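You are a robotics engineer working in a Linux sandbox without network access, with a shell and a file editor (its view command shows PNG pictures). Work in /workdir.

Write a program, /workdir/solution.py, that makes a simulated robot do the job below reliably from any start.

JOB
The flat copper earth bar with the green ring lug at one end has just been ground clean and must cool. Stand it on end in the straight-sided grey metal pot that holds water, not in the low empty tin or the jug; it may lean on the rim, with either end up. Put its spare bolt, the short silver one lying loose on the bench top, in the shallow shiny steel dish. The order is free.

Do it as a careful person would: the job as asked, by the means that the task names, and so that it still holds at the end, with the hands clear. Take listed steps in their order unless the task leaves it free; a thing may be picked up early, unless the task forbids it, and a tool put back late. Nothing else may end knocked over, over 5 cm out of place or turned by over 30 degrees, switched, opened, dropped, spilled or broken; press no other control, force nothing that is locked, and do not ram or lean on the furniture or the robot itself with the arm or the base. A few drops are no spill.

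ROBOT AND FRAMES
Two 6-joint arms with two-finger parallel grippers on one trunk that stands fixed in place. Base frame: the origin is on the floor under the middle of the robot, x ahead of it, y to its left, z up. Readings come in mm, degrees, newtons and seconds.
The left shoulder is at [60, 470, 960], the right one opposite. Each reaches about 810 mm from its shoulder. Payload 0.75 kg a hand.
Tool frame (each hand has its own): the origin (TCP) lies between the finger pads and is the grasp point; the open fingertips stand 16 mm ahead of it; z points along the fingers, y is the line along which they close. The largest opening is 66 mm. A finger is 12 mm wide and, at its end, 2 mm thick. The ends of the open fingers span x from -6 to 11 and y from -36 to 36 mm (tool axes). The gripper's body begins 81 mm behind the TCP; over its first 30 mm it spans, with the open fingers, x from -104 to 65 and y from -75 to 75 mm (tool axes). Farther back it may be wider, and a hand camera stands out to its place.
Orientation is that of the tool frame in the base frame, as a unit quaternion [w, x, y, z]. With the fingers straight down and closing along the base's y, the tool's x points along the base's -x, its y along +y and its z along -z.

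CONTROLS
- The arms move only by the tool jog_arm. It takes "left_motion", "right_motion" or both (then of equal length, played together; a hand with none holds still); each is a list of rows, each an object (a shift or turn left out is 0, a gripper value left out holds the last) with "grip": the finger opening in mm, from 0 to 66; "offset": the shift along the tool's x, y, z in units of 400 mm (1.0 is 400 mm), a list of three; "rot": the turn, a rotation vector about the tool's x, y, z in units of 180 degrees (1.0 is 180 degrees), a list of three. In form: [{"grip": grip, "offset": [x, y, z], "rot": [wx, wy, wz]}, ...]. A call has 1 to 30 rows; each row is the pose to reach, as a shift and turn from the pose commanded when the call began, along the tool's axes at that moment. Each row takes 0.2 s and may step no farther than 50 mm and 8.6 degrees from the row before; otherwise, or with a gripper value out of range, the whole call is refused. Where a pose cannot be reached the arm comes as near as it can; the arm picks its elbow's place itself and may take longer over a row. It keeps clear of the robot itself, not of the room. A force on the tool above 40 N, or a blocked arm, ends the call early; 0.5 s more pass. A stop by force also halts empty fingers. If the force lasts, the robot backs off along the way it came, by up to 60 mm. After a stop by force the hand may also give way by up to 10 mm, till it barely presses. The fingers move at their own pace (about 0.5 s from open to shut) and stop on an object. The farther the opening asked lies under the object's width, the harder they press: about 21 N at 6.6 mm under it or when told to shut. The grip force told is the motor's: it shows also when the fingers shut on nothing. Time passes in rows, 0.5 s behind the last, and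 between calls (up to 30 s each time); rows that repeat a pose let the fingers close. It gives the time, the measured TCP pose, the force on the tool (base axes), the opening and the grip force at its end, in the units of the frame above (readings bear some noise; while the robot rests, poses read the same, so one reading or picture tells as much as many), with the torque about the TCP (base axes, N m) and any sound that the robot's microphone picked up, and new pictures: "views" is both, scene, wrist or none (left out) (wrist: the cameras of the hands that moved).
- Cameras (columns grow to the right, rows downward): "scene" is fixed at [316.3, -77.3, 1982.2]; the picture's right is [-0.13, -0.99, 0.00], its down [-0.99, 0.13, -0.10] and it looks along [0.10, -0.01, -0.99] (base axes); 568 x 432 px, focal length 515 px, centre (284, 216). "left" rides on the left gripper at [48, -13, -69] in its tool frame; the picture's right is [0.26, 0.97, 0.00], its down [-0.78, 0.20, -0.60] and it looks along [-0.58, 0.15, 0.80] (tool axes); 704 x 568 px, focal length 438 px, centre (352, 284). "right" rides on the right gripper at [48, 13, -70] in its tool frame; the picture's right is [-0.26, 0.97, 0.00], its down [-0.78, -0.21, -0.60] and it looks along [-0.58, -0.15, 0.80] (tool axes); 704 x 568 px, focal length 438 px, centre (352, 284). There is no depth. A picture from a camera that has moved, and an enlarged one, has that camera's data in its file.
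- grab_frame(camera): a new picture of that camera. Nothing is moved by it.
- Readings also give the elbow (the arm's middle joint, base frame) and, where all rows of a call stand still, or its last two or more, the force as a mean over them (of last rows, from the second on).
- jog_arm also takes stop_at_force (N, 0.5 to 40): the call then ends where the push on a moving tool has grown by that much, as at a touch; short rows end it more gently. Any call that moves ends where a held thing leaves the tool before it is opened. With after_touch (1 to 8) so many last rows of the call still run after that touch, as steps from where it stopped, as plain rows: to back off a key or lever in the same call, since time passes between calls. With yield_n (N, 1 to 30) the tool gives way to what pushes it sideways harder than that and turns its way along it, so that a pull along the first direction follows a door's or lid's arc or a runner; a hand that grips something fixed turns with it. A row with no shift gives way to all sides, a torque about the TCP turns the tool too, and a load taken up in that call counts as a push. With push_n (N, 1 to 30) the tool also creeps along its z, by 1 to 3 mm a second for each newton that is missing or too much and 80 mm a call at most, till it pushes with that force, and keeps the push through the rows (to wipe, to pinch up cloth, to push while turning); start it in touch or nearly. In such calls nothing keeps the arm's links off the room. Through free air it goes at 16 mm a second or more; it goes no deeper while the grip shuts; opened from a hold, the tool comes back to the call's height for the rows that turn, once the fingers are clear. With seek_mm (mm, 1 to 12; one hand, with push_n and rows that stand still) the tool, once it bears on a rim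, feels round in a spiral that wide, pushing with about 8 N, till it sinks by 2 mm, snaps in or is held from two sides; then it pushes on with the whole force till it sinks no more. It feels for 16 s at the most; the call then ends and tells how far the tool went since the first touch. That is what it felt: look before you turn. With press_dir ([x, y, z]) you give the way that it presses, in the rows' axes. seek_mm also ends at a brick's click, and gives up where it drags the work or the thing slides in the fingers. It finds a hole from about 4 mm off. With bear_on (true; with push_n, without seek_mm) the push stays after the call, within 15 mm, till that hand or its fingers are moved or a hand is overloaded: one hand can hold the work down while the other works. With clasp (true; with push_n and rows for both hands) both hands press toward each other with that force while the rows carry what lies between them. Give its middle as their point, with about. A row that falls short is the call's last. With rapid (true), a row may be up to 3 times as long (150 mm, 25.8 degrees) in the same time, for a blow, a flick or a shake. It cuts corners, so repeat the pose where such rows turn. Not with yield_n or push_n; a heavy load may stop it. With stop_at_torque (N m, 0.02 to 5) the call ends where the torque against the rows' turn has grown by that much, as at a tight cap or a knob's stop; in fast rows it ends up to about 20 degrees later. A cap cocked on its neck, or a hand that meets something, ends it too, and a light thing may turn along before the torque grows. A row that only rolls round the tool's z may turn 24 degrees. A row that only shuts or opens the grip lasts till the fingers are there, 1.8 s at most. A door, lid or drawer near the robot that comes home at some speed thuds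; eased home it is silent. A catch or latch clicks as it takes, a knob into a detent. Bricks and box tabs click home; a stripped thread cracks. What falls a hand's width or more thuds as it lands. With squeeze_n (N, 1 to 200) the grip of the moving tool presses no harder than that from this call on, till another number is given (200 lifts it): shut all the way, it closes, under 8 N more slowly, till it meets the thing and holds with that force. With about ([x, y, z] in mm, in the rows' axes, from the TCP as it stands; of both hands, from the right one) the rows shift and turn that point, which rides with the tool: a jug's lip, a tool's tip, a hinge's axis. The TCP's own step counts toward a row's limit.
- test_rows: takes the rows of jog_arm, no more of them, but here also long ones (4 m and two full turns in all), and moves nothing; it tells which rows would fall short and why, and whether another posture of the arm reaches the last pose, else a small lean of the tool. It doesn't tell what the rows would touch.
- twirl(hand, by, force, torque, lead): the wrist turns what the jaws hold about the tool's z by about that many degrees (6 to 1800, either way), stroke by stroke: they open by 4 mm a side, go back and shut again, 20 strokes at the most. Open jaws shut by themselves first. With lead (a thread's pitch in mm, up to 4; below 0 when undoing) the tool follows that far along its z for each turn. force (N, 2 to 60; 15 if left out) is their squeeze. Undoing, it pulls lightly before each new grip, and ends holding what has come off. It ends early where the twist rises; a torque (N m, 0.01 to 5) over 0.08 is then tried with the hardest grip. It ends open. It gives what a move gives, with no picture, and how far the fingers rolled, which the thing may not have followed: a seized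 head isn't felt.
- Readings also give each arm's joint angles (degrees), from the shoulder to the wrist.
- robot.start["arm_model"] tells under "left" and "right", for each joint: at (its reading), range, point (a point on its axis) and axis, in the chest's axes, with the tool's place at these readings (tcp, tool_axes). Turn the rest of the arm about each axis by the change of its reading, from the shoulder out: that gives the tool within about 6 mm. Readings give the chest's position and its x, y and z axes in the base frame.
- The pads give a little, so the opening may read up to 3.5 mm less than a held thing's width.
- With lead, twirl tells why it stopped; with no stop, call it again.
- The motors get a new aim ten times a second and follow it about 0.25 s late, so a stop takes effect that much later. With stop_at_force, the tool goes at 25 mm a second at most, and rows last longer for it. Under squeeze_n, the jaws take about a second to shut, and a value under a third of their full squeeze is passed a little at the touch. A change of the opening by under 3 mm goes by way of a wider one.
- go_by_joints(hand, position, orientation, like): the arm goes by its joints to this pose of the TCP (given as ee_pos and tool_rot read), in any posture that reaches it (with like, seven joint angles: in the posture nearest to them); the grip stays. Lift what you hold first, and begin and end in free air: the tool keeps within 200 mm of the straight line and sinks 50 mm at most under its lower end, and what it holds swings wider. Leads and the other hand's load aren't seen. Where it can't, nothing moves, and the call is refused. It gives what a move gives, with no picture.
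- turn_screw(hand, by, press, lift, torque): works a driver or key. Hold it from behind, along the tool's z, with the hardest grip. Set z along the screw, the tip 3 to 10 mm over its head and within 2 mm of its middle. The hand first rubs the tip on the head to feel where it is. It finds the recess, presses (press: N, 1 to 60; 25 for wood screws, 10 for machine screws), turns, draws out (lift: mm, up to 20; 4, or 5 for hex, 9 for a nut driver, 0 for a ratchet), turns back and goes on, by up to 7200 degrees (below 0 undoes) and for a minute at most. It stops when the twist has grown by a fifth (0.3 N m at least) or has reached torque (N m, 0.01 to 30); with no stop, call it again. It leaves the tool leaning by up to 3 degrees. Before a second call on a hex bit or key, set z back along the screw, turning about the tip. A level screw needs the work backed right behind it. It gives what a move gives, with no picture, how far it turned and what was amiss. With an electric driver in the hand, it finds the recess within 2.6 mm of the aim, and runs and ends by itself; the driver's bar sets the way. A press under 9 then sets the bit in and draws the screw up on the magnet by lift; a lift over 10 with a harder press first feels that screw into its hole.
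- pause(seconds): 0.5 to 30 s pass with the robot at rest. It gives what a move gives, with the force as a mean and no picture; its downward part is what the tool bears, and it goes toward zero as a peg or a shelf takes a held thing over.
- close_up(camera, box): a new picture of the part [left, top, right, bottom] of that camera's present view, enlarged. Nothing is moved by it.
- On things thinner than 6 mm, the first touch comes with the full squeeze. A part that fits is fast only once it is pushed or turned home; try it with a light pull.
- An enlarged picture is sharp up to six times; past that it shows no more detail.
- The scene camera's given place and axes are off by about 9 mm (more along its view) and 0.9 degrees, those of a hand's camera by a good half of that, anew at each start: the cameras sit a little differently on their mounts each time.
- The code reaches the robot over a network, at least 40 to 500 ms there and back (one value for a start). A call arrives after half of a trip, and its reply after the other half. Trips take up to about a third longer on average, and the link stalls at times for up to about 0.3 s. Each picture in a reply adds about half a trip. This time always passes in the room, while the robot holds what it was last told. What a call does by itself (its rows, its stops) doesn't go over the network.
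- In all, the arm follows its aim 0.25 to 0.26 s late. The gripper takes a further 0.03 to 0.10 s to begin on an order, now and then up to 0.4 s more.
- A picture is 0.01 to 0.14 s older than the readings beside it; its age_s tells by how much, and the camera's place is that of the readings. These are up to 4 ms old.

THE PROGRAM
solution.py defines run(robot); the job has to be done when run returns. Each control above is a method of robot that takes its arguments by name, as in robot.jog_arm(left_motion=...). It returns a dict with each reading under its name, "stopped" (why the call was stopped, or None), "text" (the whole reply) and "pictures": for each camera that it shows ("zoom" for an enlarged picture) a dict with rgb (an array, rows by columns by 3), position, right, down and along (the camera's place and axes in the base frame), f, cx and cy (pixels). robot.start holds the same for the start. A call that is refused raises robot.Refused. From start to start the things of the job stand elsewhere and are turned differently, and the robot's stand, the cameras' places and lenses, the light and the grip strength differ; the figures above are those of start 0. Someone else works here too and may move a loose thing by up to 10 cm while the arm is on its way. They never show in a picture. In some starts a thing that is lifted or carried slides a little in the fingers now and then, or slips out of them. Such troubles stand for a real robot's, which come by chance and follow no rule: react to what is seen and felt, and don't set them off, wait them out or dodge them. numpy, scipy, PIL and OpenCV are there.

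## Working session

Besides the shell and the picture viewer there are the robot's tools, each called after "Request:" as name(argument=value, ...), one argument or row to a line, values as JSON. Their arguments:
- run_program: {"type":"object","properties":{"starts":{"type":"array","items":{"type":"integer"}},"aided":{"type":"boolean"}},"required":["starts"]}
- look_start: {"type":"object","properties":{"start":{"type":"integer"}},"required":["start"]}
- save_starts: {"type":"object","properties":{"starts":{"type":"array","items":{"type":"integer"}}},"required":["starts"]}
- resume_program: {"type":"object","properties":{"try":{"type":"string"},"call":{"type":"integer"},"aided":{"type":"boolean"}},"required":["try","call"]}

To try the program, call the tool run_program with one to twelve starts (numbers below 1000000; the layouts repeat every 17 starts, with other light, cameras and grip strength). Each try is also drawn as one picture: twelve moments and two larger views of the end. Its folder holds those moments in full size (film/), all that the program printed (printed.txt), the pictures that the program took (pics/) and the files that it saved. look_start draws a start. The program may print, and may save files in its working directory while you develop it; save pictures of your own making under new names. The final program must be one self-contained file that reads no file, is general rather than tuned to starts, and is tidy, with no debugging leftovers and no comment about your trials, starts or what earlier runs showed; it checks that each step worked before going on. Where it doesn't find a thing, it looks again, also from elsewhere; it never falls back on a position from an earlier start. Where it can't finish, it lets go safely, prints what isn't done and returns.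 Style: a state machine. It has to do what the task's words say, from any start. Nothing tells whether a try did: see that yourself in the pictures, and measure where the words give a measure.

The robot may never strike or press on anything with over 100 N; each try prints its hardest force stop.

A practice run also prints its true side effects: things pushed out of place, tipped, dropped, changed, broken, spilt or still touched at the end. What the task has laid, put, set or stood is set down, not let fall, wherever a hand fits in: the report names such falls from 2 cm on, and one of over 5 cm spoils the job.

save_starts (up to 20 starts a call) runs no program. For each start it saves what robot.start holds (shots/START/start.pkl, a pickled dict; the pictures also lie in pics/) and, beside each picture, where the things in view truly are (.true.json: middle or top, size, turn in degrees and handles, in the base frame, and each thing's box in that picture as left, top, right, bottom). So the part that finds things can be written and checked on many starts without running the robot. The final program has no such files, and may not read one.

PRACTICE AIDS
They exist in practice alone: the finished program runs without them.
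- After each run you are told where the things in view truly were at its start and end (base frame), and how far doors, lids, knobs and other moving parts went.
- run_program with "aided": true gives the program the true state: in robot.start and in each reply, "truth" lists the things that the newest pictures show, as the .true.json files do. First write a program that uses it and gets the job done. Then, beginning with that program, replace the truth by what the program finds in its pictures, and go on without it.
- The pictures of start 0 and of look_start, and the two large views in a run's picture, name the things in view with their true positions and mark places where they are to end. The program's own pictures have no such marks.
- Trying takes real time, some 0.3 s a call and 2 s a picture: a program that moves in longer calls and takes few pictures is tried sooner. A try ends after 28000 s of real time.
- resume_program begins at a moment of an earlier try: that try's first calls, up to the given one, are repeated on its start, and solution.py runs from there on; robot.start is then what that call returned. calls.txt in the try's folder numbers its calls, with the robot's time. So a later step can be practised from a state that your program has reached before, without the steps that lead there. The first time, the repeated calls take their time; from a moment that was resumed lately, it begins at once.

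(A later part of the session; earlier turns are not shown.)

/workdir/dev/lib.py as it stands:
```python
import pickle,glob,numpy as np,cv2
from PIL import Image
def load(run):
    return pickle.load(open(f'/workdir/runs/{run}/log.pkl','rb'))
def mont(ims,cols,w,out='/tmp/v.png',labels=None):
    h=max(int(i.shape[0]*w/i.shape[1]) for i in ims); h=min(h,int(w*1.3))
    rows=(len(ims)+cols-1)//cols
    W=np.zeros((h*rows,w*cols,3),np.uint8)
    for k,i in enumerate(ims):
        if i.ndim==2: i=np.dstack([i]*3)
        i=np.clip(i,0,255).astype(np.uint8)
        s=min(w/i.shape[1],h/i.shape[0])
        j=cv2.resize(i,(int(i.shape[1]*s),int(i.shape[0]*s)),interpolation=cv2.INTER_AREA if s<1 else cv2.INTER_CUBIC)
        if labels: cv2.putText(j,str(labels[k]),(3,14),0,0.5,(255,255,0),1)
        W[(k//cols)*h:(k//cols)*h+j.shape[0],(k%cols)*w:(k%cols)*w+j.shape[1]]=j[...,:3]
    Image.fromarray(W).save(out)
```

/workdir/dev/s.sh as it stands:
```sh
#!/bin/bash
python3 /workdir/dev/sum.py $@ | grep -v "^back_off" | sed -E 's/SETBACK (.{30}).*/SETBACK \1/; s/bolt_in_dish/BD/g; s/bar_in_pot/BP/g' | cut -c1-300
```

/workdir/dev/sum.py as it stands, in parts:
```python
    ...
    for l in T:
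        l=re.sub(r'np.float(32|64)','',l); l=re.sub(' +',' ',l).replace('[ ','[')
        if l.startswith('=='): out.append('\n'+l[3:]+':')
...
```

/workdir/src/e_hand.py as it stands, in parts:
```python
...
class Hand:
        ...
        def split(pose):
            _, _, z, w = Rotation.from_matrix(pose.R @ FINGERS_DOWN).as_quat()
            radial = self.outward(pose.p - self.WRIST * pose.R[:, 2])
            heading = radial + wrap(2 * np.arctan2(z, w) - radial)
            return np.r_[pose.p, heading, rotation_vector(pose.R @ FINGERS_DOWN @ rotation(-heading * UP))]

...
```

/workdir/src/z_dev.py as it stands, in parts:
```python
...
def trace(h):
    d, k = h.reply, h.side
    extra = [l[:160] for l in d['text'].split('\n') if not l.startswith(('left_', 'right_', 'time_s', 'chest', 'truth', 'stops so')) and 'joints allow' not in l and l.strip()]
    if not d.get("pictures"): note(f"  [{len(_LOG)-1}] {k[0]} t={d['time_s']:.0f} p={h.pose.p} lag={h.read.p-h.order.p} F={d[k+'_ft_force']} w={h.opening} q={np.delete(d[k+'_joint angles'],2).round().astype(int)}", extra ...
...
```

Request:
run_program(
  starts=[54,67,51,60,61,62,65,75,76,79],
  aided=true,
)

```text
start 54: the program ran to its end; ended at 78 s after 51 calls; force stops 0; side effects: none; picture: runs/026_start54/film.png
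truly, at the start (base frame, mm): copper earth bar middle [482.0, 346.0, 862.0], turned -81.0 degrees; quench pot middle [431.0, 102.0, 910.0], turned -115.0 degrees; bolt middle [454.0, -349.0, 868.0], turned 175.0 degrees; steel parts dish middle [502.0, -61.0, 881.0], turned 167.0 degrees
truly, at the end (base frame, mm): copper earth bar middle [482.0, 346.0, 862.0], turned -81.0 degrees; quench pot middle [431.0, 102.0, 910.0], turned -115.0 degrees; bolt middle [503.0, -64.0, 882.0], turned -118.0 degrees; steel parts dish middle [502.0, -61.0, 881.0], turned 167.0 degrees; vice jaw middle [358.0, -585.0, 930.0], slid to 0.0 (shut 0.0, open 80.0); vice screw bar middle [283.0, -585.0, 906.0], turned to 0.0 degrees (shut 0.0, open 200.0)
truly, parts that move: vice jaw slides from 0 (shut) to 80 (open) mm: 0 at the start, 0 to 0 on the way, 0 at the end; vice screw bar turns from 0 (shut) to 200 (open) degrees: 0 at the start, 0 to 0 on the way, 0 at the end; rag drawer slides from 0 (shut) to 320 (open) mm: 0 at the start, 0 to 0 on the way, 0 at the end; tool drawer slides from 0 (shut) to 320 (open) mm: 0 at the start, 0 to 0 on the way, 0 at the end
The bolt is in the dish.
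NOT DONE: the bar is not seen in the pot.

start 67: the program ran to its end; ended at 109 s after 65 calls; force stops 0; side effects: none; picture: runs/026_start67/film.png
truly, at the start (base frame, mm): copper earth bar middle [429.0, 309.0, 862.0], turned 129.0 degrees; quench pot middle [401.0, 34.0, 910.0], turned -176.0 degrees; bolt middle [601.0, -399.0, 868.0], turned -92.0 degrees; steel parts dish middle [511.0, -162.0, 881.0], turned 177.0 degrees
truly, at the end (base frame, mm): copper earth bar middle [429.0, 309.0, 862.0], turned 129.0 degrees; quench pot middle [401.0, 34.0, 910.0], turned -176.0 degrees; bolt middle [514.0, -168.0, 882.0], turned -82.0 degrees; steel parts dish middle [510.0, -162.0, 881.0], turned 177.0 degrees; vice jaw middle [357.0, -635.0, 930.0], slid to 0.0 (shut 0.0, open 80.0); vice screw bar middle [283.0, -635.0, 906.0], turned to 0.0 degrees (shut 0.0, open 200.0)
truly, parts that move: vice jaw slides from 0 (shut) to 80 (open) mm: 0 at the start, 0 to 0 on the way, 0 at the end; vice screw bar turns from 0 (shut) to 200 (open) degrees: 0 at the start, 0 to 0 on the way, 0 at the end; rag drawer slides from 0 (shut) to 320 (open) mm: 0 at the start, 0 to 0 on the way, 0 at the end; tool drawer slides from 0 (shut) to 320 (open) mm: 0 at the start, 0 to 0 on the way, 0 at the end; stone cover turns from 0 (shut) to 85 (open) degrees: 0 at the start, 0 to 0 on the way, 0 at the end
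pick_bolt: the bolt is not where it was
The bolt is in the dish.
NOT DONE: the bar is not seen in the pot.

start 51: the program ran to its end; ended at 163 s after 99 calls; force stops 0; side effects: none; picture: runs/026_start51/film.png
truly, at the start (base frame, mm): copper earth bar middle [446.0, 260.0, 862.0], turned -99.0 degrees; quench pot middle [419.0, 110.0, 910.0], turned 179.0 degrees; bolt middle [558.0, -374.0, 868.0], turned -58.0 degrees; steel parts dish middle [450.0, -179.0, 881.0], turned 133.0 degrees
truly, at the end (base frame, mm): copper earth bar middle [446.0, 260.0, 862.0], turned -99.0 degrees; quench pot middle [419.0, 110.0, 910.0], turned 179.0 degrees; bolt middle [460.0, -180.0, 880.0], turned -59.0 degrees; steel parts dish middle [450.0, -179.0, 881.0], turned 133.0 degrees; vice jaw middle [358.0, -585.0, 930.0], slid to 0.0 (shut 0.0, open 80.0); vice screw bar middle [283.0, -585.0, 906.0], turned to 0.0 degrees (shut 0.0, open 200.0)
truly, parts that move: vice jaw slides from 0 (shut) to 80 (open) mm: 0 at the start, 0 to 0 on the way, 0 at the end; vice screw bar turns from 0 (shut) to 200 (open) degrees: 0 at the start, 0 to 0 on the way, 0 at the end; rag drawer slides from 0 (shut) to 320 (open) mm: 0 at the start, 0 to 0 on the way, 0 at the end; tool drawer slides from 0 (shut) to 320 (open) mm: 0 at the start, 0 to 0 on the way, 0 at the end; stone cover turns from 0 (shut) to 85 (open) degrees: 0 at the start, 0 to 0 on the way, 0 at the end; tool rest slides from 0 (shut) to 16 (open) mm: 0 at the start, 0 to 0 on the way, 0 at the end; grinding wheel turns from 0 (shut) to 360 (open) degrees: 0 at the start, 0 to 0 on the way, 0 at the end
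pick_bolt: the bolt has slipped out of the fingers
back_off: the right arm was stopped: stopped in row 3 (right hand): the held thing left the tool; the commanded pose is now the measured one
pick_bolt: the bolt has slipped out of the fingers
back_off: the right arm was stopped: stopped in row 2 (right hand): the held thing left the tool; the commanded pose is now the measured one
The bolt is in the dish.
NOT DONE: the bar is not seen in the pot.

start 60: the program ran to its end; ended at 74 s after 47 calls; force stops 0; side effects: none; picture: runs/026_start60/film.png
truly, at the start (base frame, mm): copper earth bar middle [461.0, 348.0, 862.0], turned -65.0 degrees; quench pot middle [507.0, 187.0, 910.0], turned 86.0 degrees; bolt middle [423.0, -267.0, 868.0], turned -120.0 degrees; steel parts dish middle [435.0, -39.0, 881.0], turned 156.0 degrees; vice jaw middle [358.0, -535.0, 930.0], slid to 0.0 (shut 0.0, open 80.0); vice screw bar middle [283.0, -535.0, 906.0], turned to 0.0 degrees (shut 0.0, open 200.0)
truly, at the end (base frame, mm): copper earth bar middle [461.0, 348.0, 862.0], turned -65.0 degrees; quench pot middle [507.0, 187.0, 910.0], turned 86.0 degrees; bolt middle [435.0, -42.0, 882.0], turned -111.0 degrees; steel parts dish middle [435.0, -39.0, 881.0], turned 156.0 degrees; vice jaw middle [358.0, -535.0, 930.0], slid to 0.0 (shut 0.0, open 80.0); vice screw bar middle [283.0, -535.0, 906.0], turned to 0.0 degrees (shut 0.0, open 200.0)
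truly, parts that move: vice jaw slides from 0 (shut) to 80 (open) mm: 0 at the start, 0 to 0 on the way, 0 at the end; vice screw bar turns from 0 (shut) to 200 (open) degrees: 0 at the start, 0 to 0 on the way, 0 at the end; rag drawer slides from 0 (shut) to 320 (open) mm: 0 at the start, 0 to 0 on the way, 0 at the end; tool drawer slides from 0 (shut) to 320 (open) mm: 0 at the start, 0 to 0 on the way, 0 at the end
The bolt is in the dish.
NOT DONE: the bar is not seen in the pot.

start 61: the program ran to its end; ended at 92 s after 55 calls; force stops 0; side effects: none; picture: runs/026_start61/film.png
truly, at the start (base frame, mm): copper earth bar middle [501.0, 337.0, 862.0], turned -100.0 degrees; quench pot middle [347.0, 166.0, 910.0], turned 23.0 degrees; bolt middle [354.0, -245.0, 868.0], turned -9.0 degrees; steel parts dish middle [420.0, -87.0, 881.0], turned -64.0 degrees; sanding block middle [625.0, -75.0, 875.0], turned -32.0 degrees; tool drawer middle [483.0, 87.0, 753.0], slid to 0.0 (shut 0.0, open 320.0); long rusty bolt middle [655.0, 218.0, 870.0], turned 18.0 degrees; wheel dresser middle [651.0, 100.0, 869.0], turned -29.0 degrees
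truly, at the end (base frame, mm): copper earth bar middle [501.0, 337.0, 862.0], turned -100.0 degrees; quench pot middle [347.0, 166.0, 910.0], turned 23.0 degrees; bolt middle [417.0, -89.0, 882.0], turned -121.0 degrees; steel parts dish middle [420.0, -87.0, 881.0], turned -64.0 degrees; vice jaw middle [308.0, -585.0, 930.0], slid to 0.0 (shut 0.0, open 80.0); vice screw bar middle [233.0, -585.0, 906.0], turned to 0.0 degrees (shut 0.0, open 200.0)
truly, parts that move: tool drawer slides from 0 (shut) to 320 (open) mm: 0 at the start, 0 to 0 on the way, 0 at the end; vice screw bar turns from 0 (shut) to 200 (open) degrees: 0 at the start, 0 to 0 on the way, 0 at the end; rag drawer slides from 0 (shut) to 320 (open) mm: 0 at the start, 0 to 0 on the way, 0 at the end; vice jaw slides from 0 (shut) to 80 (open) mm: 0 at the start, 0 to 0 on the way, 0 at the end
pick_bolt: the bolt is not where it was
The bolt is in the dish.
NOT DONE: the bar is not seen in the pot.

start 62: the program ran to its end; ended at 543 s after 369 calls; force stops 0; side effects: none; picture: runs/026_start62/film.png
truly, at the start (base frame, mm): copper earth bar middle [433.0, 237.0, 862.0], turned 140.0 degrees; quench pot middle [379.0, 43.0, 910.0], turned 89.0 degrees; bolt middle [422.0, -375.0, 868.0], turned 22.0 degrees; steel parts dish middle [368.0, -223.0, 881.0], turned -127.0 degrees; sanding block middle [575.0, -175.0, 875.0], turned -32.0 degrees; long rusty bolt middle [605.0, 118.0, 870.0], turned 18.0 degrees; wheel dresser middle [601.0, -1.0, 869.0], turned -29.0 degrees; steel base plate middle [610.0, -295.0, 865.0], turned -90.0 degrees; centre punch middle [585.0, 250.0, 866.0], turned -32.0 degrees
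truly, at the end (base frame, mm): copper earth bar middle [433.0, 237.0, 862.0], turned 140.0 degrees; quench pot middle [379.0, 43.0, 910.0], turned 89.0 degrees; bolt middle [370.0, -221.0, 882.0], turned 94.0 degrees; steel parts dish middle [368.0, -223.0, 881.0], turned -127.0 degrees; vice jaw middle [257.0, -685.0, 930.0], slid to 0.0 (shut 0.0, open 80.0); vice screw bar middle [183.0, -685.0, 906.0], turned to 0.0 degrees (shut 0.0, open 200.0)
truly, parts that move: vice jaw slides from 0 (shut) to 80 (open) mm: 0 at the start, 0 to 0 on the way, 0 at the end; vice screw bar turns from 0 (shut) to 200 (open) degrees: 0 at the start, 0 to 0 on the way, 0 at the end; rag drawer slides from 0 (shut) to 320 (open) mm: 0 at the start, 0 to 0 on the way, 0 at the end; bit case lid turns from 0 (shut) to 110 (open) degrees: -0 at the start, -0 to -0 on the way, -0 at the end; stone cover turns from 0 (shut) to 85 (open) degrees: 0 at the start, 0 to 0 on the way, 0 at the end; grinding wheel turns from 0 (shut) to 360 (open) degrees: 0 at the start, 0 to 0 on the way, 0 at the end; tool rest slides from 0 (shut) to 16 (open) mm: 0 at the start, 0 to 0 on the way, 0 at the end; right bit case catch turns from 0 (shut) to 70 (open) degrees: -0 at the start, -0 to -0 on the way, -0 at the end
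place_bolt: the dish is not where it was
place_bolt: the dish is not where it was
place_bolt: the dish is not where it was
place_bolt: the dish is not where it was
place_bolt: the dish is not where it was
place_bolt: the dish is not where it was
place_bolt: the dish is not where it was
place_bolt: the dish is not where it was
place_bolt: the dish is not where it was
place_bolt: the dish is not where it was
place_bolt: the dish is not where it was
place_bolt: the dish is not where it was
place_bolt: the dish is not where it was
place_bolt: the dish is not where it was
place_bolt: the dish is not where it was
place_bolt: the dish is not where it was
The bolt is in the dish.
NOT DONE: the bar is not seen in the pot.

start 65: the program ran to its end; ended at 128 s after 69 calls; force stops 0; side effects: none; picture: runs/026_start65/film.png
truly, at the start (base frame, mm): copper earth bar middle [473.0, 393.0, 862.0], turned 37.0 degrees; quench pot middle [440.0, 106.0, 910.0], turned 129.0 degrees; bolt middle [399.0, -272.0, 868.0], turned -154.0 degrees; steel parts dish middle [395.0, -80.0, 881.0], turned 4.0 degrees; tool drawer middle [483.0, 87.0, 753.0], slid to 0.0 (shut 0.0, open 320.0); long rusty bolt middle [655.0, 218.0, 870.0], turned 18.0 degrees; wheel dresser middle [651.0, 100.0, 869.0], turned -29.0 degrees; sanding block middle [625.0, -75.0, 875.0], turned -32.0 degrees
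truly, at the end (base frame, mm): copper earth bar middle [473.0, 393.0, 862.0], turned 37.0 degrees; quench pot middle [440.0, 106.0, 910.0], turned 129.0 degrees; bolt middle [404.0, -81.0, 882.0], turned -87.0 degrees; steel parts dish middle [395.0, -80.0, 881.0], turned 4.0 degrees; vice jaw middle [308.0, -585.0, 930.0], slid to 0.0 (shut 0.0, open 80.0); vice screw bar middle [233.0, -585.0, 906.0], turned to 0.0 degrees (shut 0.0, open 200.0); stone cover middle [375.0, 767.0, 975.0], turned to 0.0 degrees (shut 0.0, open 85.0)
truly, parts that move: tool drawer slides from 0 (shut) to 320 (open) mm: 0 at the start, 0 to 0 on the way, 0 at the end; stone cover turns from 0 (shut) to 85 (open) degrees: 0 at the start, 0 to 0 on the way, 0 at the end; vice jaw slides from 0 (shut) to 80 (open) mm: 0 at the start, 0 to 0 on the way, 0 at the end; vice screw bar turns from 0 (shut) to 200 (open) degrees: 0 at the start, 0 to 0 on the way, 0 at the end; rag drawer slides from 0 (shut) to 320 (open) mm: 0 at the start, 0 to 0 on the way, 0 at the end; stone cover catch turns from 0 (shut) to 90 (open) degrees: 0 at the start, 0 to 0 on the way, 0 at the end
pick_bolt: the bolt has slipped out of the fingers
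back_off: the right arm was stopped: stopped in row 1 (right hand): the held thing left the tool; the commanded pose is now the measured one
The bolt is in the dish.
NOT DONE: the bar is not seen in the pot.

start 75: the program ran to its end; ended at 95 s after 60 calls; force stops 0; side effects: none; picture: runs/026_start75/film.png
truly, at the start (base frame, mm): copper earth bar middle [365.0, 197.0, 862.0], turned 36.0 degrees; quench pot middle [363.0, 6.0, 910.0], turned -161.0 degrees; bolt middle [509.0, -392.0, 868.0], turned -102.0 degrees; steel parts dish middle [465.0, -148.0, 881.0], turned -177.0 degrees; tool drawer middle [483.0, 37.0, 753.0], slid to 0.0 (shut 0.0, open 320.0); sanding block middle [625.0, -125.0, 875.0], turned -32.0 degrees
truly, at the end (base frame, mm): copper earth bar middle [365.0, 197.0, 862.0], turned 36.0 degrees; quench pot middle [363.0, 6.0, 910.0], turned -161.0 degrees; bolt middle [465.0, -148.0, 882.0], turned -121.0 degrees; steel parts dish middle [465.0, -148.0, 881.0], turned -176.0 degrees; vice jaw middle [308.0, -635.0, 930.0], slid to 0.0 (shut 0.0, open 80.0); vice screw bar middle [233.0, -635.0, 906.0], turned to 0.0 degrees (shut 0.0, open 200.0)
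truly, parts that move: tool drawer slides from 0 (shut) to 320 (open) mm: 0 at the start, 0 to 0 on the way, 0 at the end; vice jaw slides from 0 (shut) to 80 (open) mm: 0 at the start, 0 to 0 on the way, 0 at the end; vice screw bar turns from 0 (shut) to 200 (open) degrees: 0 at the start, 0 to 0 on the way, 0 at the end; rag drawer slides from 0 (shut) to 320 (open) mm: 0 at the start, 0 to 0 on the way, 0 at the end
pick_bolt: the bolt is not where it was
The bolt is in the dish.
NOT DONE: the bar is not seen in the pot.

start 76: the program ran to its end; ended at 80 s after 47 calls; force stops 0; side effects: none; picture: runs/026_start76/film.png
truly, at the start (base frame, mm): copper earth bar middle [385.0, 432.0, 862.0], turned 77.0 degrees; quench pot middle [374.0, 223.0, 910.0], turned 55.0 degrees; bolt middle [399.0, -288.0, 868.0], turned -80.0 degrees; steel parts dish middle [407.0, -32.0, 881.0], turned 59.0 degrees; vice jaw middle [308.0, -535.0, 930.0], slid to 0.0 (shut 0.0, open 80.0); vice screw bar middle [233.0, -535.0, 906.0], turned to 0.0 degrees (shut 0.0, open 200.0); tool drawer middle [483.0, 137.0, 753.0], slid to 0.0 (shut 0.0, open 320.0); wheel dresser middle [651.0, 150.0, 869.0], turned -29.0 degrees; long rusty bolt middle [655.0, 268.0, 870.0], turned 18.0 degrees
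truly, at the end (base frame, mm): copper earth bar middle [385.0, 432.0, 862.0], turned 77.0 degrees; quench pot middle [374.0, 223.0, 910.0], turned 55.0 degrees; bolt middle [405.0, -35.0, 882.0], turned -114.0 degrees; steel parts dish middle [407.0, -32.0, 881.0], turned 60.0 degrees; vice jaw middle [308.0, -535.0, 930.0], slid to 0.0 (shut 0.0, open 80.0); vice screw bar middle [233.0, -535.0, 906.0], turned to 0.0 degrees (shut 0.0, open 200.0)
truly, parts that move: vice jaw slides from 0 (shut) to 80 (open) mm: 0 at the start, 0 to 0 on the way, 0 at the end; vice screw bar turns from 0 (shut) to 200 (open) degrees: 0 at the start, 0 to 0 on the way, 0 at the end; tool drawer slides from 0 (shut) to 320 (open) mm: 0 at the start, 0 to 0 on the way, 0 at the end; rag drawer slides from 0 (shut) to 320 (open) mm: 0 at the start, 0 to 0 on the way, 0 at the end
The bolt is in the dish.
NOT DONE: the bar is not seen in the pot.

start 79: the program ran to its end; ended at 348 s after 163 calls; force stops 0; side effects: none; picture: runs/026_start79/film.png
truly, at the start (base frame, mm): copper earth bar middle [433.0, 237.0, 862.0], turned 140.0 degrees; quench pot middle [379.0, 43.0, 910.0], turned 89.0 degrees; bolt middle [422.0, -375.0, 868.0], turned 22.0 degrees; steel parts dish middle [368.0, -223.0, 881.0], turned -127.0 degrees; sanding block middle [575.0, -175.0, 875.0], turned -32.0 degrees; wheel dresser middle [601.0, 0.0, 869.0], turned -29.0 degrees; long rusty bolt middle [605.0, 118.0, 870.0], turned 18.0 degrees; centre punch middle [585.0, 250.0, 866.0], turned -32.0 degrees
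truly, at the end (base frame, mm): copper earth bar middle [433.0, 237.0, 862.0], turned 140.0 degrees; quench pot middle [379.0, 43.0, 910.0], turned 89.0 degrees; bolt middle [417.0, -310.0, 868.0], turned -44.0 degrees; steel parts dish middle [368.0, -223.0, 881.0], turned -127.0 degrees; vice jaw middle [258.0, -685.0, 930.0], slid to 0.0 (shut 0.0, open 80.0); vice screw bar middle [183.0, -685.0, 906.0], turned to 0.0 degrees (shut 0.0, open 200.0); rag drawer middle [433.0, -468.0, 753.0], slid to 0.0 (shut 0.0, open 320.0)
truly, parts that move: vice jaw slides from 0 (shut) to 80 (open) mm: 0 at the start, 0 to 0 on the way, 0 at the end; vice screw bar turns from 0 (shut) to 200 (open) degrees: 0 at the start, 0 to 0 on the way, 0 at the end; rag drawer slides from 0 (shut) to 320 (open) mm: 0 at the start, 0 to 0 on the way, 0 at the end; jack release valve turns from 0 (shut) to 180 (open) degrees: 0 at the start, 0 to 0 on the way, 0 at the end; jack pump lever turns from -8 (shut) to 40 (open) degrees: -0 at the start, -0 to -0 on the way, -0 at the end; right bit case catch turns from 0 (shut) to 70 (open) degrees: -0 at the start, -0 to -0 on the way, -0 at the end; bit case lid turns from 0 (shut) to 110 (open) degrees: -0 at the start, -0 to -0 on the way, -0 at the end; pliers handle turns from 0 (shut) to 30 (open) degrees: 0 at the start, 0 to 0 on the way, 0 at the end
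pick_bolt: the bolt is not where it was
pick_bolt: the bolt is not where it was
pick_bolt: the bolt is not where it was
pick_bolt: the bolt is not where it was
pick_bolt: the bolt is not where it was
pick_bolt: the bolt is not where it was
pick_bolt: the bolt has slipped out of the fingers
search: the bolt cannot be found
pick_bolt: the bolt is not where it was
NOT DONE: the bolt is not seen in the dish.
NOT DONE: the bar is not seen in the pot.
```

```bash
cd /workdir; dev/s.sh 026_start79 | cut -c1-200 | head -24; dev/s.sh 026_start62 | head -7; dev/s.sh 026_start67 026_start61 026_start75 026_start51| grep -E "##|pick|place"; for r in 79 62; do grep -E "pic \['right|== p|find |look|again" runs/026_start$r/trace.txt | sed -E 's/np.float(32|64)//g; s/ +/ /g'| sed -n "/== $( [ $r = 79 ] && echo pick || echo place)/,\$p" | head -14 | cut -c1-170; done
```

```text
#### 026_start79
survey: dish=0.7 bolt=0.96 pot=0.77 bar=0.86 
pick_bolt: grasp [180. 10.] 87.18 48.93 bolt=0.92 a0.02 SETBACK the bolt is not where it was 
survey: dish=0.7 BD 0.22 bolt=0.74 pot=0.77 bar=0.86 
pick_bolt: grasp [0. 30.] 91.59 11.71 bolt=0.66 SETBACK the bolt is not where it was 
survey: dish=0.7 BD 0.22 pot=0.77 bar=0.86 
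search: bolt=0.18 BD 0 bolt=0.32 BD 0 bolt=0.5 BD 0 bolt=0.43 BD 0 bolt=0.47 BD 0 bolt=0.49 BD 0 bolt=0.66 BD 0.11 bolt=- BD 0 bolt=0.59 BD 0.33 bolt=0.47 BD 0 bolt=0.48 BD 0.48 
survey: dish=0.7 BD 0.23 bolt=0.73 pot=0.77 bar=0.86 
pick_bolt: grasp [0. 30.] 91.05 12.73 bolt=0.67 SETBACK the bolt is not where it was 
survey: dish=0.7 BD 0.22 bolt=0.74 pot=0.77 bar=0.86 
pick_bolt: grasp [0. 30.] 93.08 13.19 bolt=0.67 SETBACK the bolt is not where it was 
survey: dish=0.7 BD 0.22 bolt=0.74 pot=0.77 bar=0.86 
pick_bolt: grasp [0. 30.] 94.22 13.3 bolt=0.67 SETBACK the bolt is not where it was 
survey: dish=0.7 BD 0.23 bolt=0.75 pot=0.77 bar=0.86 
pick_bolt: grasp [0. 30.] 91.18 11.49 bolt=0.67 SETBACK the bolt is not where it was 
survey: dish=0.7 BD 0.23 bolt=0.73 pot=0.77 bar=0.86 
pick_bolt: grasp [0. 30.] 94.43 11.68 bolt=0.68 a0.76 a0.77 a0.68 miss [-1.3 -0. 1.8] touch 1.78 [125]!['stopped in row 6 (right hand): the held thing left the tool; the commanded pose is now the meas
survey: dish=0.7 BD 0.24 pot=0.77 bar=0.86 
search: bolt=0.45 BD 0 bolt=0.24 BD 0 bolt=0.47 BD 0 bolt=0.33 BD 0 bolt=0.48 BD 0 bolt=0.44 BD 0 bolt=0.66 BD 0.06 bolt=0.06 BD 0 bolt=0.44 BD 0.39 bolt=0.46 BD 0 bolt=0.52 BD 0.39 bolt=0.43 BD 0.14 
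survey: dish=0.7 BD 0.23 pot=0.77 bar=0.86 
search: bolt=0.5 BD 0 bolt=0.23 BD 0 bolt=0.45 BD 0 bolt=0.43 BD 0 bolt=0.47 BD 0 bolt=0.44 BD 0 bolt=0.68 BD 0.05 
pick_bolt: grasp [0. 30.] 105.99 8.38 bolt=0.63 SETBACK the bolt is not where it was 
survey: dish=0.7 BD 0.23 pot=0.77 bar=0.86 cpu 144.35
#### 026_start62
survey: dish=0.69 bolt=0.97 pot=0.79 bar=0.84 
pick_bolt: grasp [180. 10.] 87.84 52.24 bolt=0.9 a0.78 a0.91 a0.98 miss [0.3 0.7 0.6] touch 3.41 
place_bolt: place [-20. 10.] 4.57 dish=0.63 UNSURE dish=0.16 SETBACK the dish is not where it was 
survey: dish=0.69 pot=0.79 bar=0.84 
place_bolt: place [-20. 10.] 4.01 dish=0.6 UNSURE dish=0.16 SETBACK the dish is not where it was 
survey: dish=0.69 pot=0.79 bar=0.84 
#### 026_start67
pick_bolt: grasp [0. 10.] 43.59 99.25 bolt=0.91 a0.02 SETBACK the bolt is not where it was 
pick_bolt: grasp [0. 20.] 38.7 85.78 bolt=0.93 a0.65 a0.82 a0.8 miss [-0.3 0.2 1.9] touch 2.85 
place_bolt: place [-20. 10.] 18.94 dish=0.48 dish=0.38 touch 3.4 BD 0.67 
#### 026_start61
pick_bolt: grasp [0. 10.] 86.31 46.95 bolt=0.94 a0.01 SETBACK the bolt is not where it was 
pick_bolt: grasp [0. 10.] 97.45 98.32 bolt=0.92 a0.78 a0.9 a0.88 miss [0.6 0.1 0.3] touch 2.45 
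place_bolt: place [-20. 10.] 0.8 dish=0.68 dish=0.33 touch 6.5 BD 0.66 
#### 026_start75
pick_bolt: grasp [0. 10.] 122.67 91.98 bolt=0.94 a0.01 SETBACK the bolt is not where it was 
pick_bolt: grasp [0. 10.] 109.19 114.44 bolt=0.96 a0.94 a0.85 a0.83 miss [-1.9 0.1 0.2] touch 1.68 
place_bolt: place [-20. 10.] 2.14 dish=0.51 dish=0.56 touch 1.97 BD 0.77 
#### 026_start51
pick_bolt: grasp [0. 10.] 72.42 88.01 bolt=0.94 a0.91 a0.89 a0.84 miss [2.1 -1.2 -0.9] touch 2.72 SETBACK the bolt has slipped out of th
pick_bolt: grasp [0. 10.] 55.93 76.05 bolt=0.9 a0.94 a0.87 a0.85 miss [-0.9 -1.8 -0.4] touch 2.39 SETBACK the bolt has slipped out of th
pick_bolt: grasp [0. 10.] 56.37 58.57 bolt=0.91 a0.9 a0.86 a0.83 miss [0.2 -0. 0.3] touch 2.78 
place_bolt: place [-20. 10.] 12.78 dish=0.47 dish=0.28 touch 7.81 BD 0.64 
== pick_bolt
 [9] pic ['right'] 
look [-6. 2.2 0.7] [-1.7 -1. -1.5] (182, 169) pose [ 381.8 -380.8 1031.1]
find bolt [(array([ 416., -371.]), 201, 0.92)]
 [12] pic ['right'] 
look [-8. 3.5 2.3] [-1.2 -0.7 -1. ] (162, 132) pose [ 415.5 -366.9 929.5]
again [-0.4 0.9 0. ] 5.42 0.02
find dish [(array([ 361., -221.]), 0, 0.7)]
find bolt [(array([ 413., -310.]), 142, 0.74)]
find pot [(array([372., 45.]), 0, 0.77)]
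find bar [(array([427., 237.]), 140, 0.86)]
== pick_bolt
 [22] pic ['right'] 
look [-8. 3.4 1.1] [-1.3 -1.8 -1.7] (109, 100) pose [ 430.1 -328.2 1030.6]
== place_bolt
 [28] pic ['right'] [('bolt', [404.0, -324.0, 986.0], 89.0, 9, [973.0, 998.0])]
look [ -3.2 -11.9 2.3] [-1. -0. -1.5] (84, 78) pose [ 401.6 -330.2 1000.4]
find dish [(array([ 363., -234.]), 0, 0.63)]
 [31] pic ['right'] [('bolt', [372.0, -235.0, 924.0], 90.0, 0, [916.0, 932.0])]
look UNSURE [ -3.2 -11.9 2.3] [-1. -0. -1.5] (84, 78) pose [ 369.2 -241.7 936.2]
find dish [(array([ 367., -234.]), 0, 0.16), (array([ 338., -215.]), 0, 0.11)]
find dish [(array([ 367., -231.]), 0, 0.69)]
find pot [(array([378., 38.]), 0, 0.79)]
find bar [(array([431., 233.]), 140, 0.84)]
== place_bolt
 [40] pic ['right'] [('bolt', [395.0, -325.0, 984.0], 83.0, 10, [971.0, 996.0])]
look [ -4.5 -11. 2.9] [-1.2 -0.2 -1.6] (82, 79) pose [ 392.4 -331.2 999. ]
find dish [(array([ 363., -233.]), 0, 0.6)]
```

```bash
cd /workdir/dev; grep -E "pic|find bolt|bolt_in|== " ../runs/026_start79/trace.txt | sed -E 's/np.float(32|64)//g; s/ +/ /g' | grep -B2 -E "find bolt.* 0\.(6|7)|bolt_in_dish 0.(48|39)" | grep -v "^--" | cut -c1-100 | head -24; python3 - <<'E'
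from lib import *
L=load('026_start79'); M=load('026_start62')
g=lambda L,i:list(L[i][1]['pictures'].values())[0]['rgb']
mont([g(L,18),g(L,22),g(M,31)],3,460)
E
```

```text
bolt_in_dish 0.22
 [18] pic ['zoom'] 
find bolt [(array([ 413., -310.]), 142, 0.74)]
== pick_bolt
 [22] pic ['right'] 
find bolt [(array([ 412., -309.]), 140, 0.66)]
bolt_in_dish 0
 [49] pic ['right'] 
find bolt [(array([ 413., -309.]), 137, 0.66), (array([ 366., -624.]), 90, 0.39)]
 [61] pic ['right'] 
find bolt [(array([ 364., -154.]), 177, 0.48), (array([ 364., -312.]), 181, 0.47)]
bolt_in_dish 0.48
bolt_in_dish 0.23
 [66] pic ['zoom'] 
find bolt [(array([ 414., -310.]), 142, 0.73)]
== pick_bolt
 [70] pic ['right'] 
find bolt [(array([ 412., -308.]), 139, 0.67)]
bolt_in_dish 0.22
 [75] pic ['zoom'] 
find bolt [(array([ 414., -311.]), 141, 0.74)]
== pick_bolt
 [79] pic ['right'] 
find bolt [(array([ 412., -309.]), 138, 0.67)]
```

View /tmp/v.png

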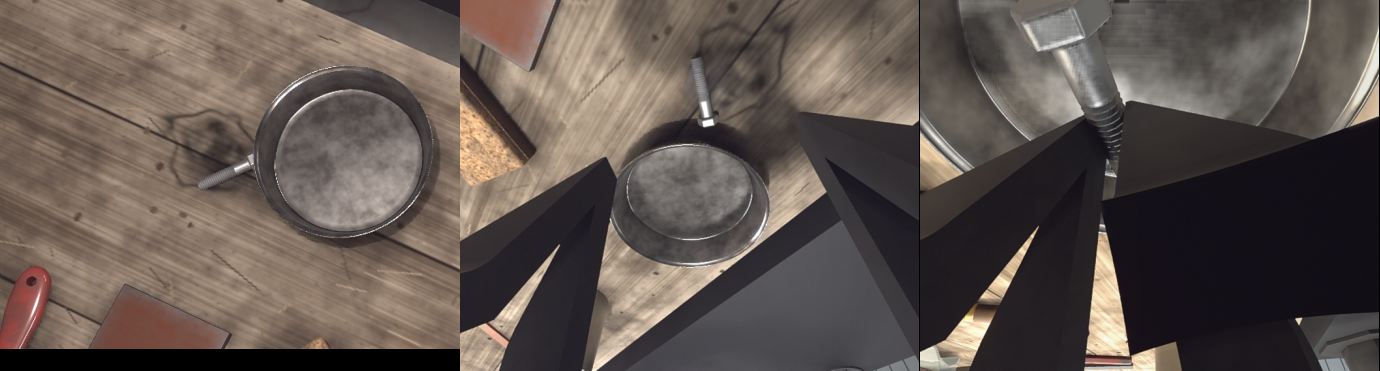

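```bash
cd /workdir; cat > dev/moved.py <<'E'
import glob,re,numpy as np
for d in sorted(glob.glob('/workdir/runs/0*')):
    try: T=open(d+'/trace.txt').read().split('\n')
    except: continue
    st=None; cur={}; first={}; ev=[]; slip=False
    def flush():
        for n in cur:
            if n in first and np.linalg.norm(cur[n][:2]-first[n][:2])>15:
                g=[]
                for a,v,R,h in (('bolt','dish',74,27),('bolt','pot',47,27),('bar','pot',47,86),('bar','dish',74,86)):
                    if n in (a,v) and a in cur and v in cur:
                        p=cur[a]; u=np.array([np.cos(np.radians(p[2])),np.sin(np.radians(p[2]))])
                        gap=min(np.linalg.norm(p[:2]+t*u-cur[v][:2]) for t in np.linspace(-h,h,21))-R
                        if gap<60: g.append(f'{a}-{v} gap {gap:.0f}')
                ev.append(f"{n}{'(slip)' if slip else ''} by {np.linalg.norm(cur[n][:2]-first[n][:2]):.0f} to {cur[n][:2].astype(int)} {g or ''}")
            first[n]=cur[n]
    for l in T:
        if l.startswith('=='):
            if st=='survey': flush(); slip=False
            st=l[3:]
            if st=='survey': cur={}
            if st=='lay_down': first.pop('bolt',0)
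        if 'slipped' in l: slip=True
        m=re.match(r'find (\w+) \[\(array\(\[([^]]*)\]\), (-?\d+), ([\d.]+)',re.sub(r'np.float(32|64)','',l))
        if m and st=='survey' and float(m[4])>0.5: cur[m[1]]=np.r_[np.array(m[2].split(','),float),float(m[3])]
    if ev: print(d[14:],'; '.join(ev))
E
python3 dev/moved.py | cut -c1-220
```

```text
012_start38 bolt by 50 to [ 377 -281] ['bolt-dish gap 58']
012_start39 dish by 89 to [494 -60] 
015_start41 bolt by 86 to [ 452 -460] 
015_start42 bolt by 53 to [ 411 -362] 
015_start50 bolt by 68 to [ 613 -451] 
018_start43 bolt by 54 to [ 424 -324] 
018_start53 bolt(slip) by 34 to [ 458 -344] 
018_start58 bar by 53 to [404 230] 
018_start63 bar(slip) by 50 to [363 250] 
019_start45 bolt(slip) by 23 to [ 438 -341] 
025_start54 bolt by 53 to [ 501 -355] 
025_start66 bolt(slip) by 92 to [ 407 -323] ['bolt-dish gap 60']
025_start67 bolt(slip) by 15 to [ 587 -418] 
026_start51 bolt(slip) by 31 to [ 574 -361] ; bolt(slip) by 46 to [ 571 -315] 
026_start61 bolt by 80 to [ 372 -310] 
026_start65 bolt(slip) by 57 to [ 462 -245] 
026_start67 bolt by 77 to [ 604 -344] 
026_start75 bolt by 92 to [ 435 -427] 
026_start79 bolt by 61 to [ 413 -310] ['bolt-dish gap 5']
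```

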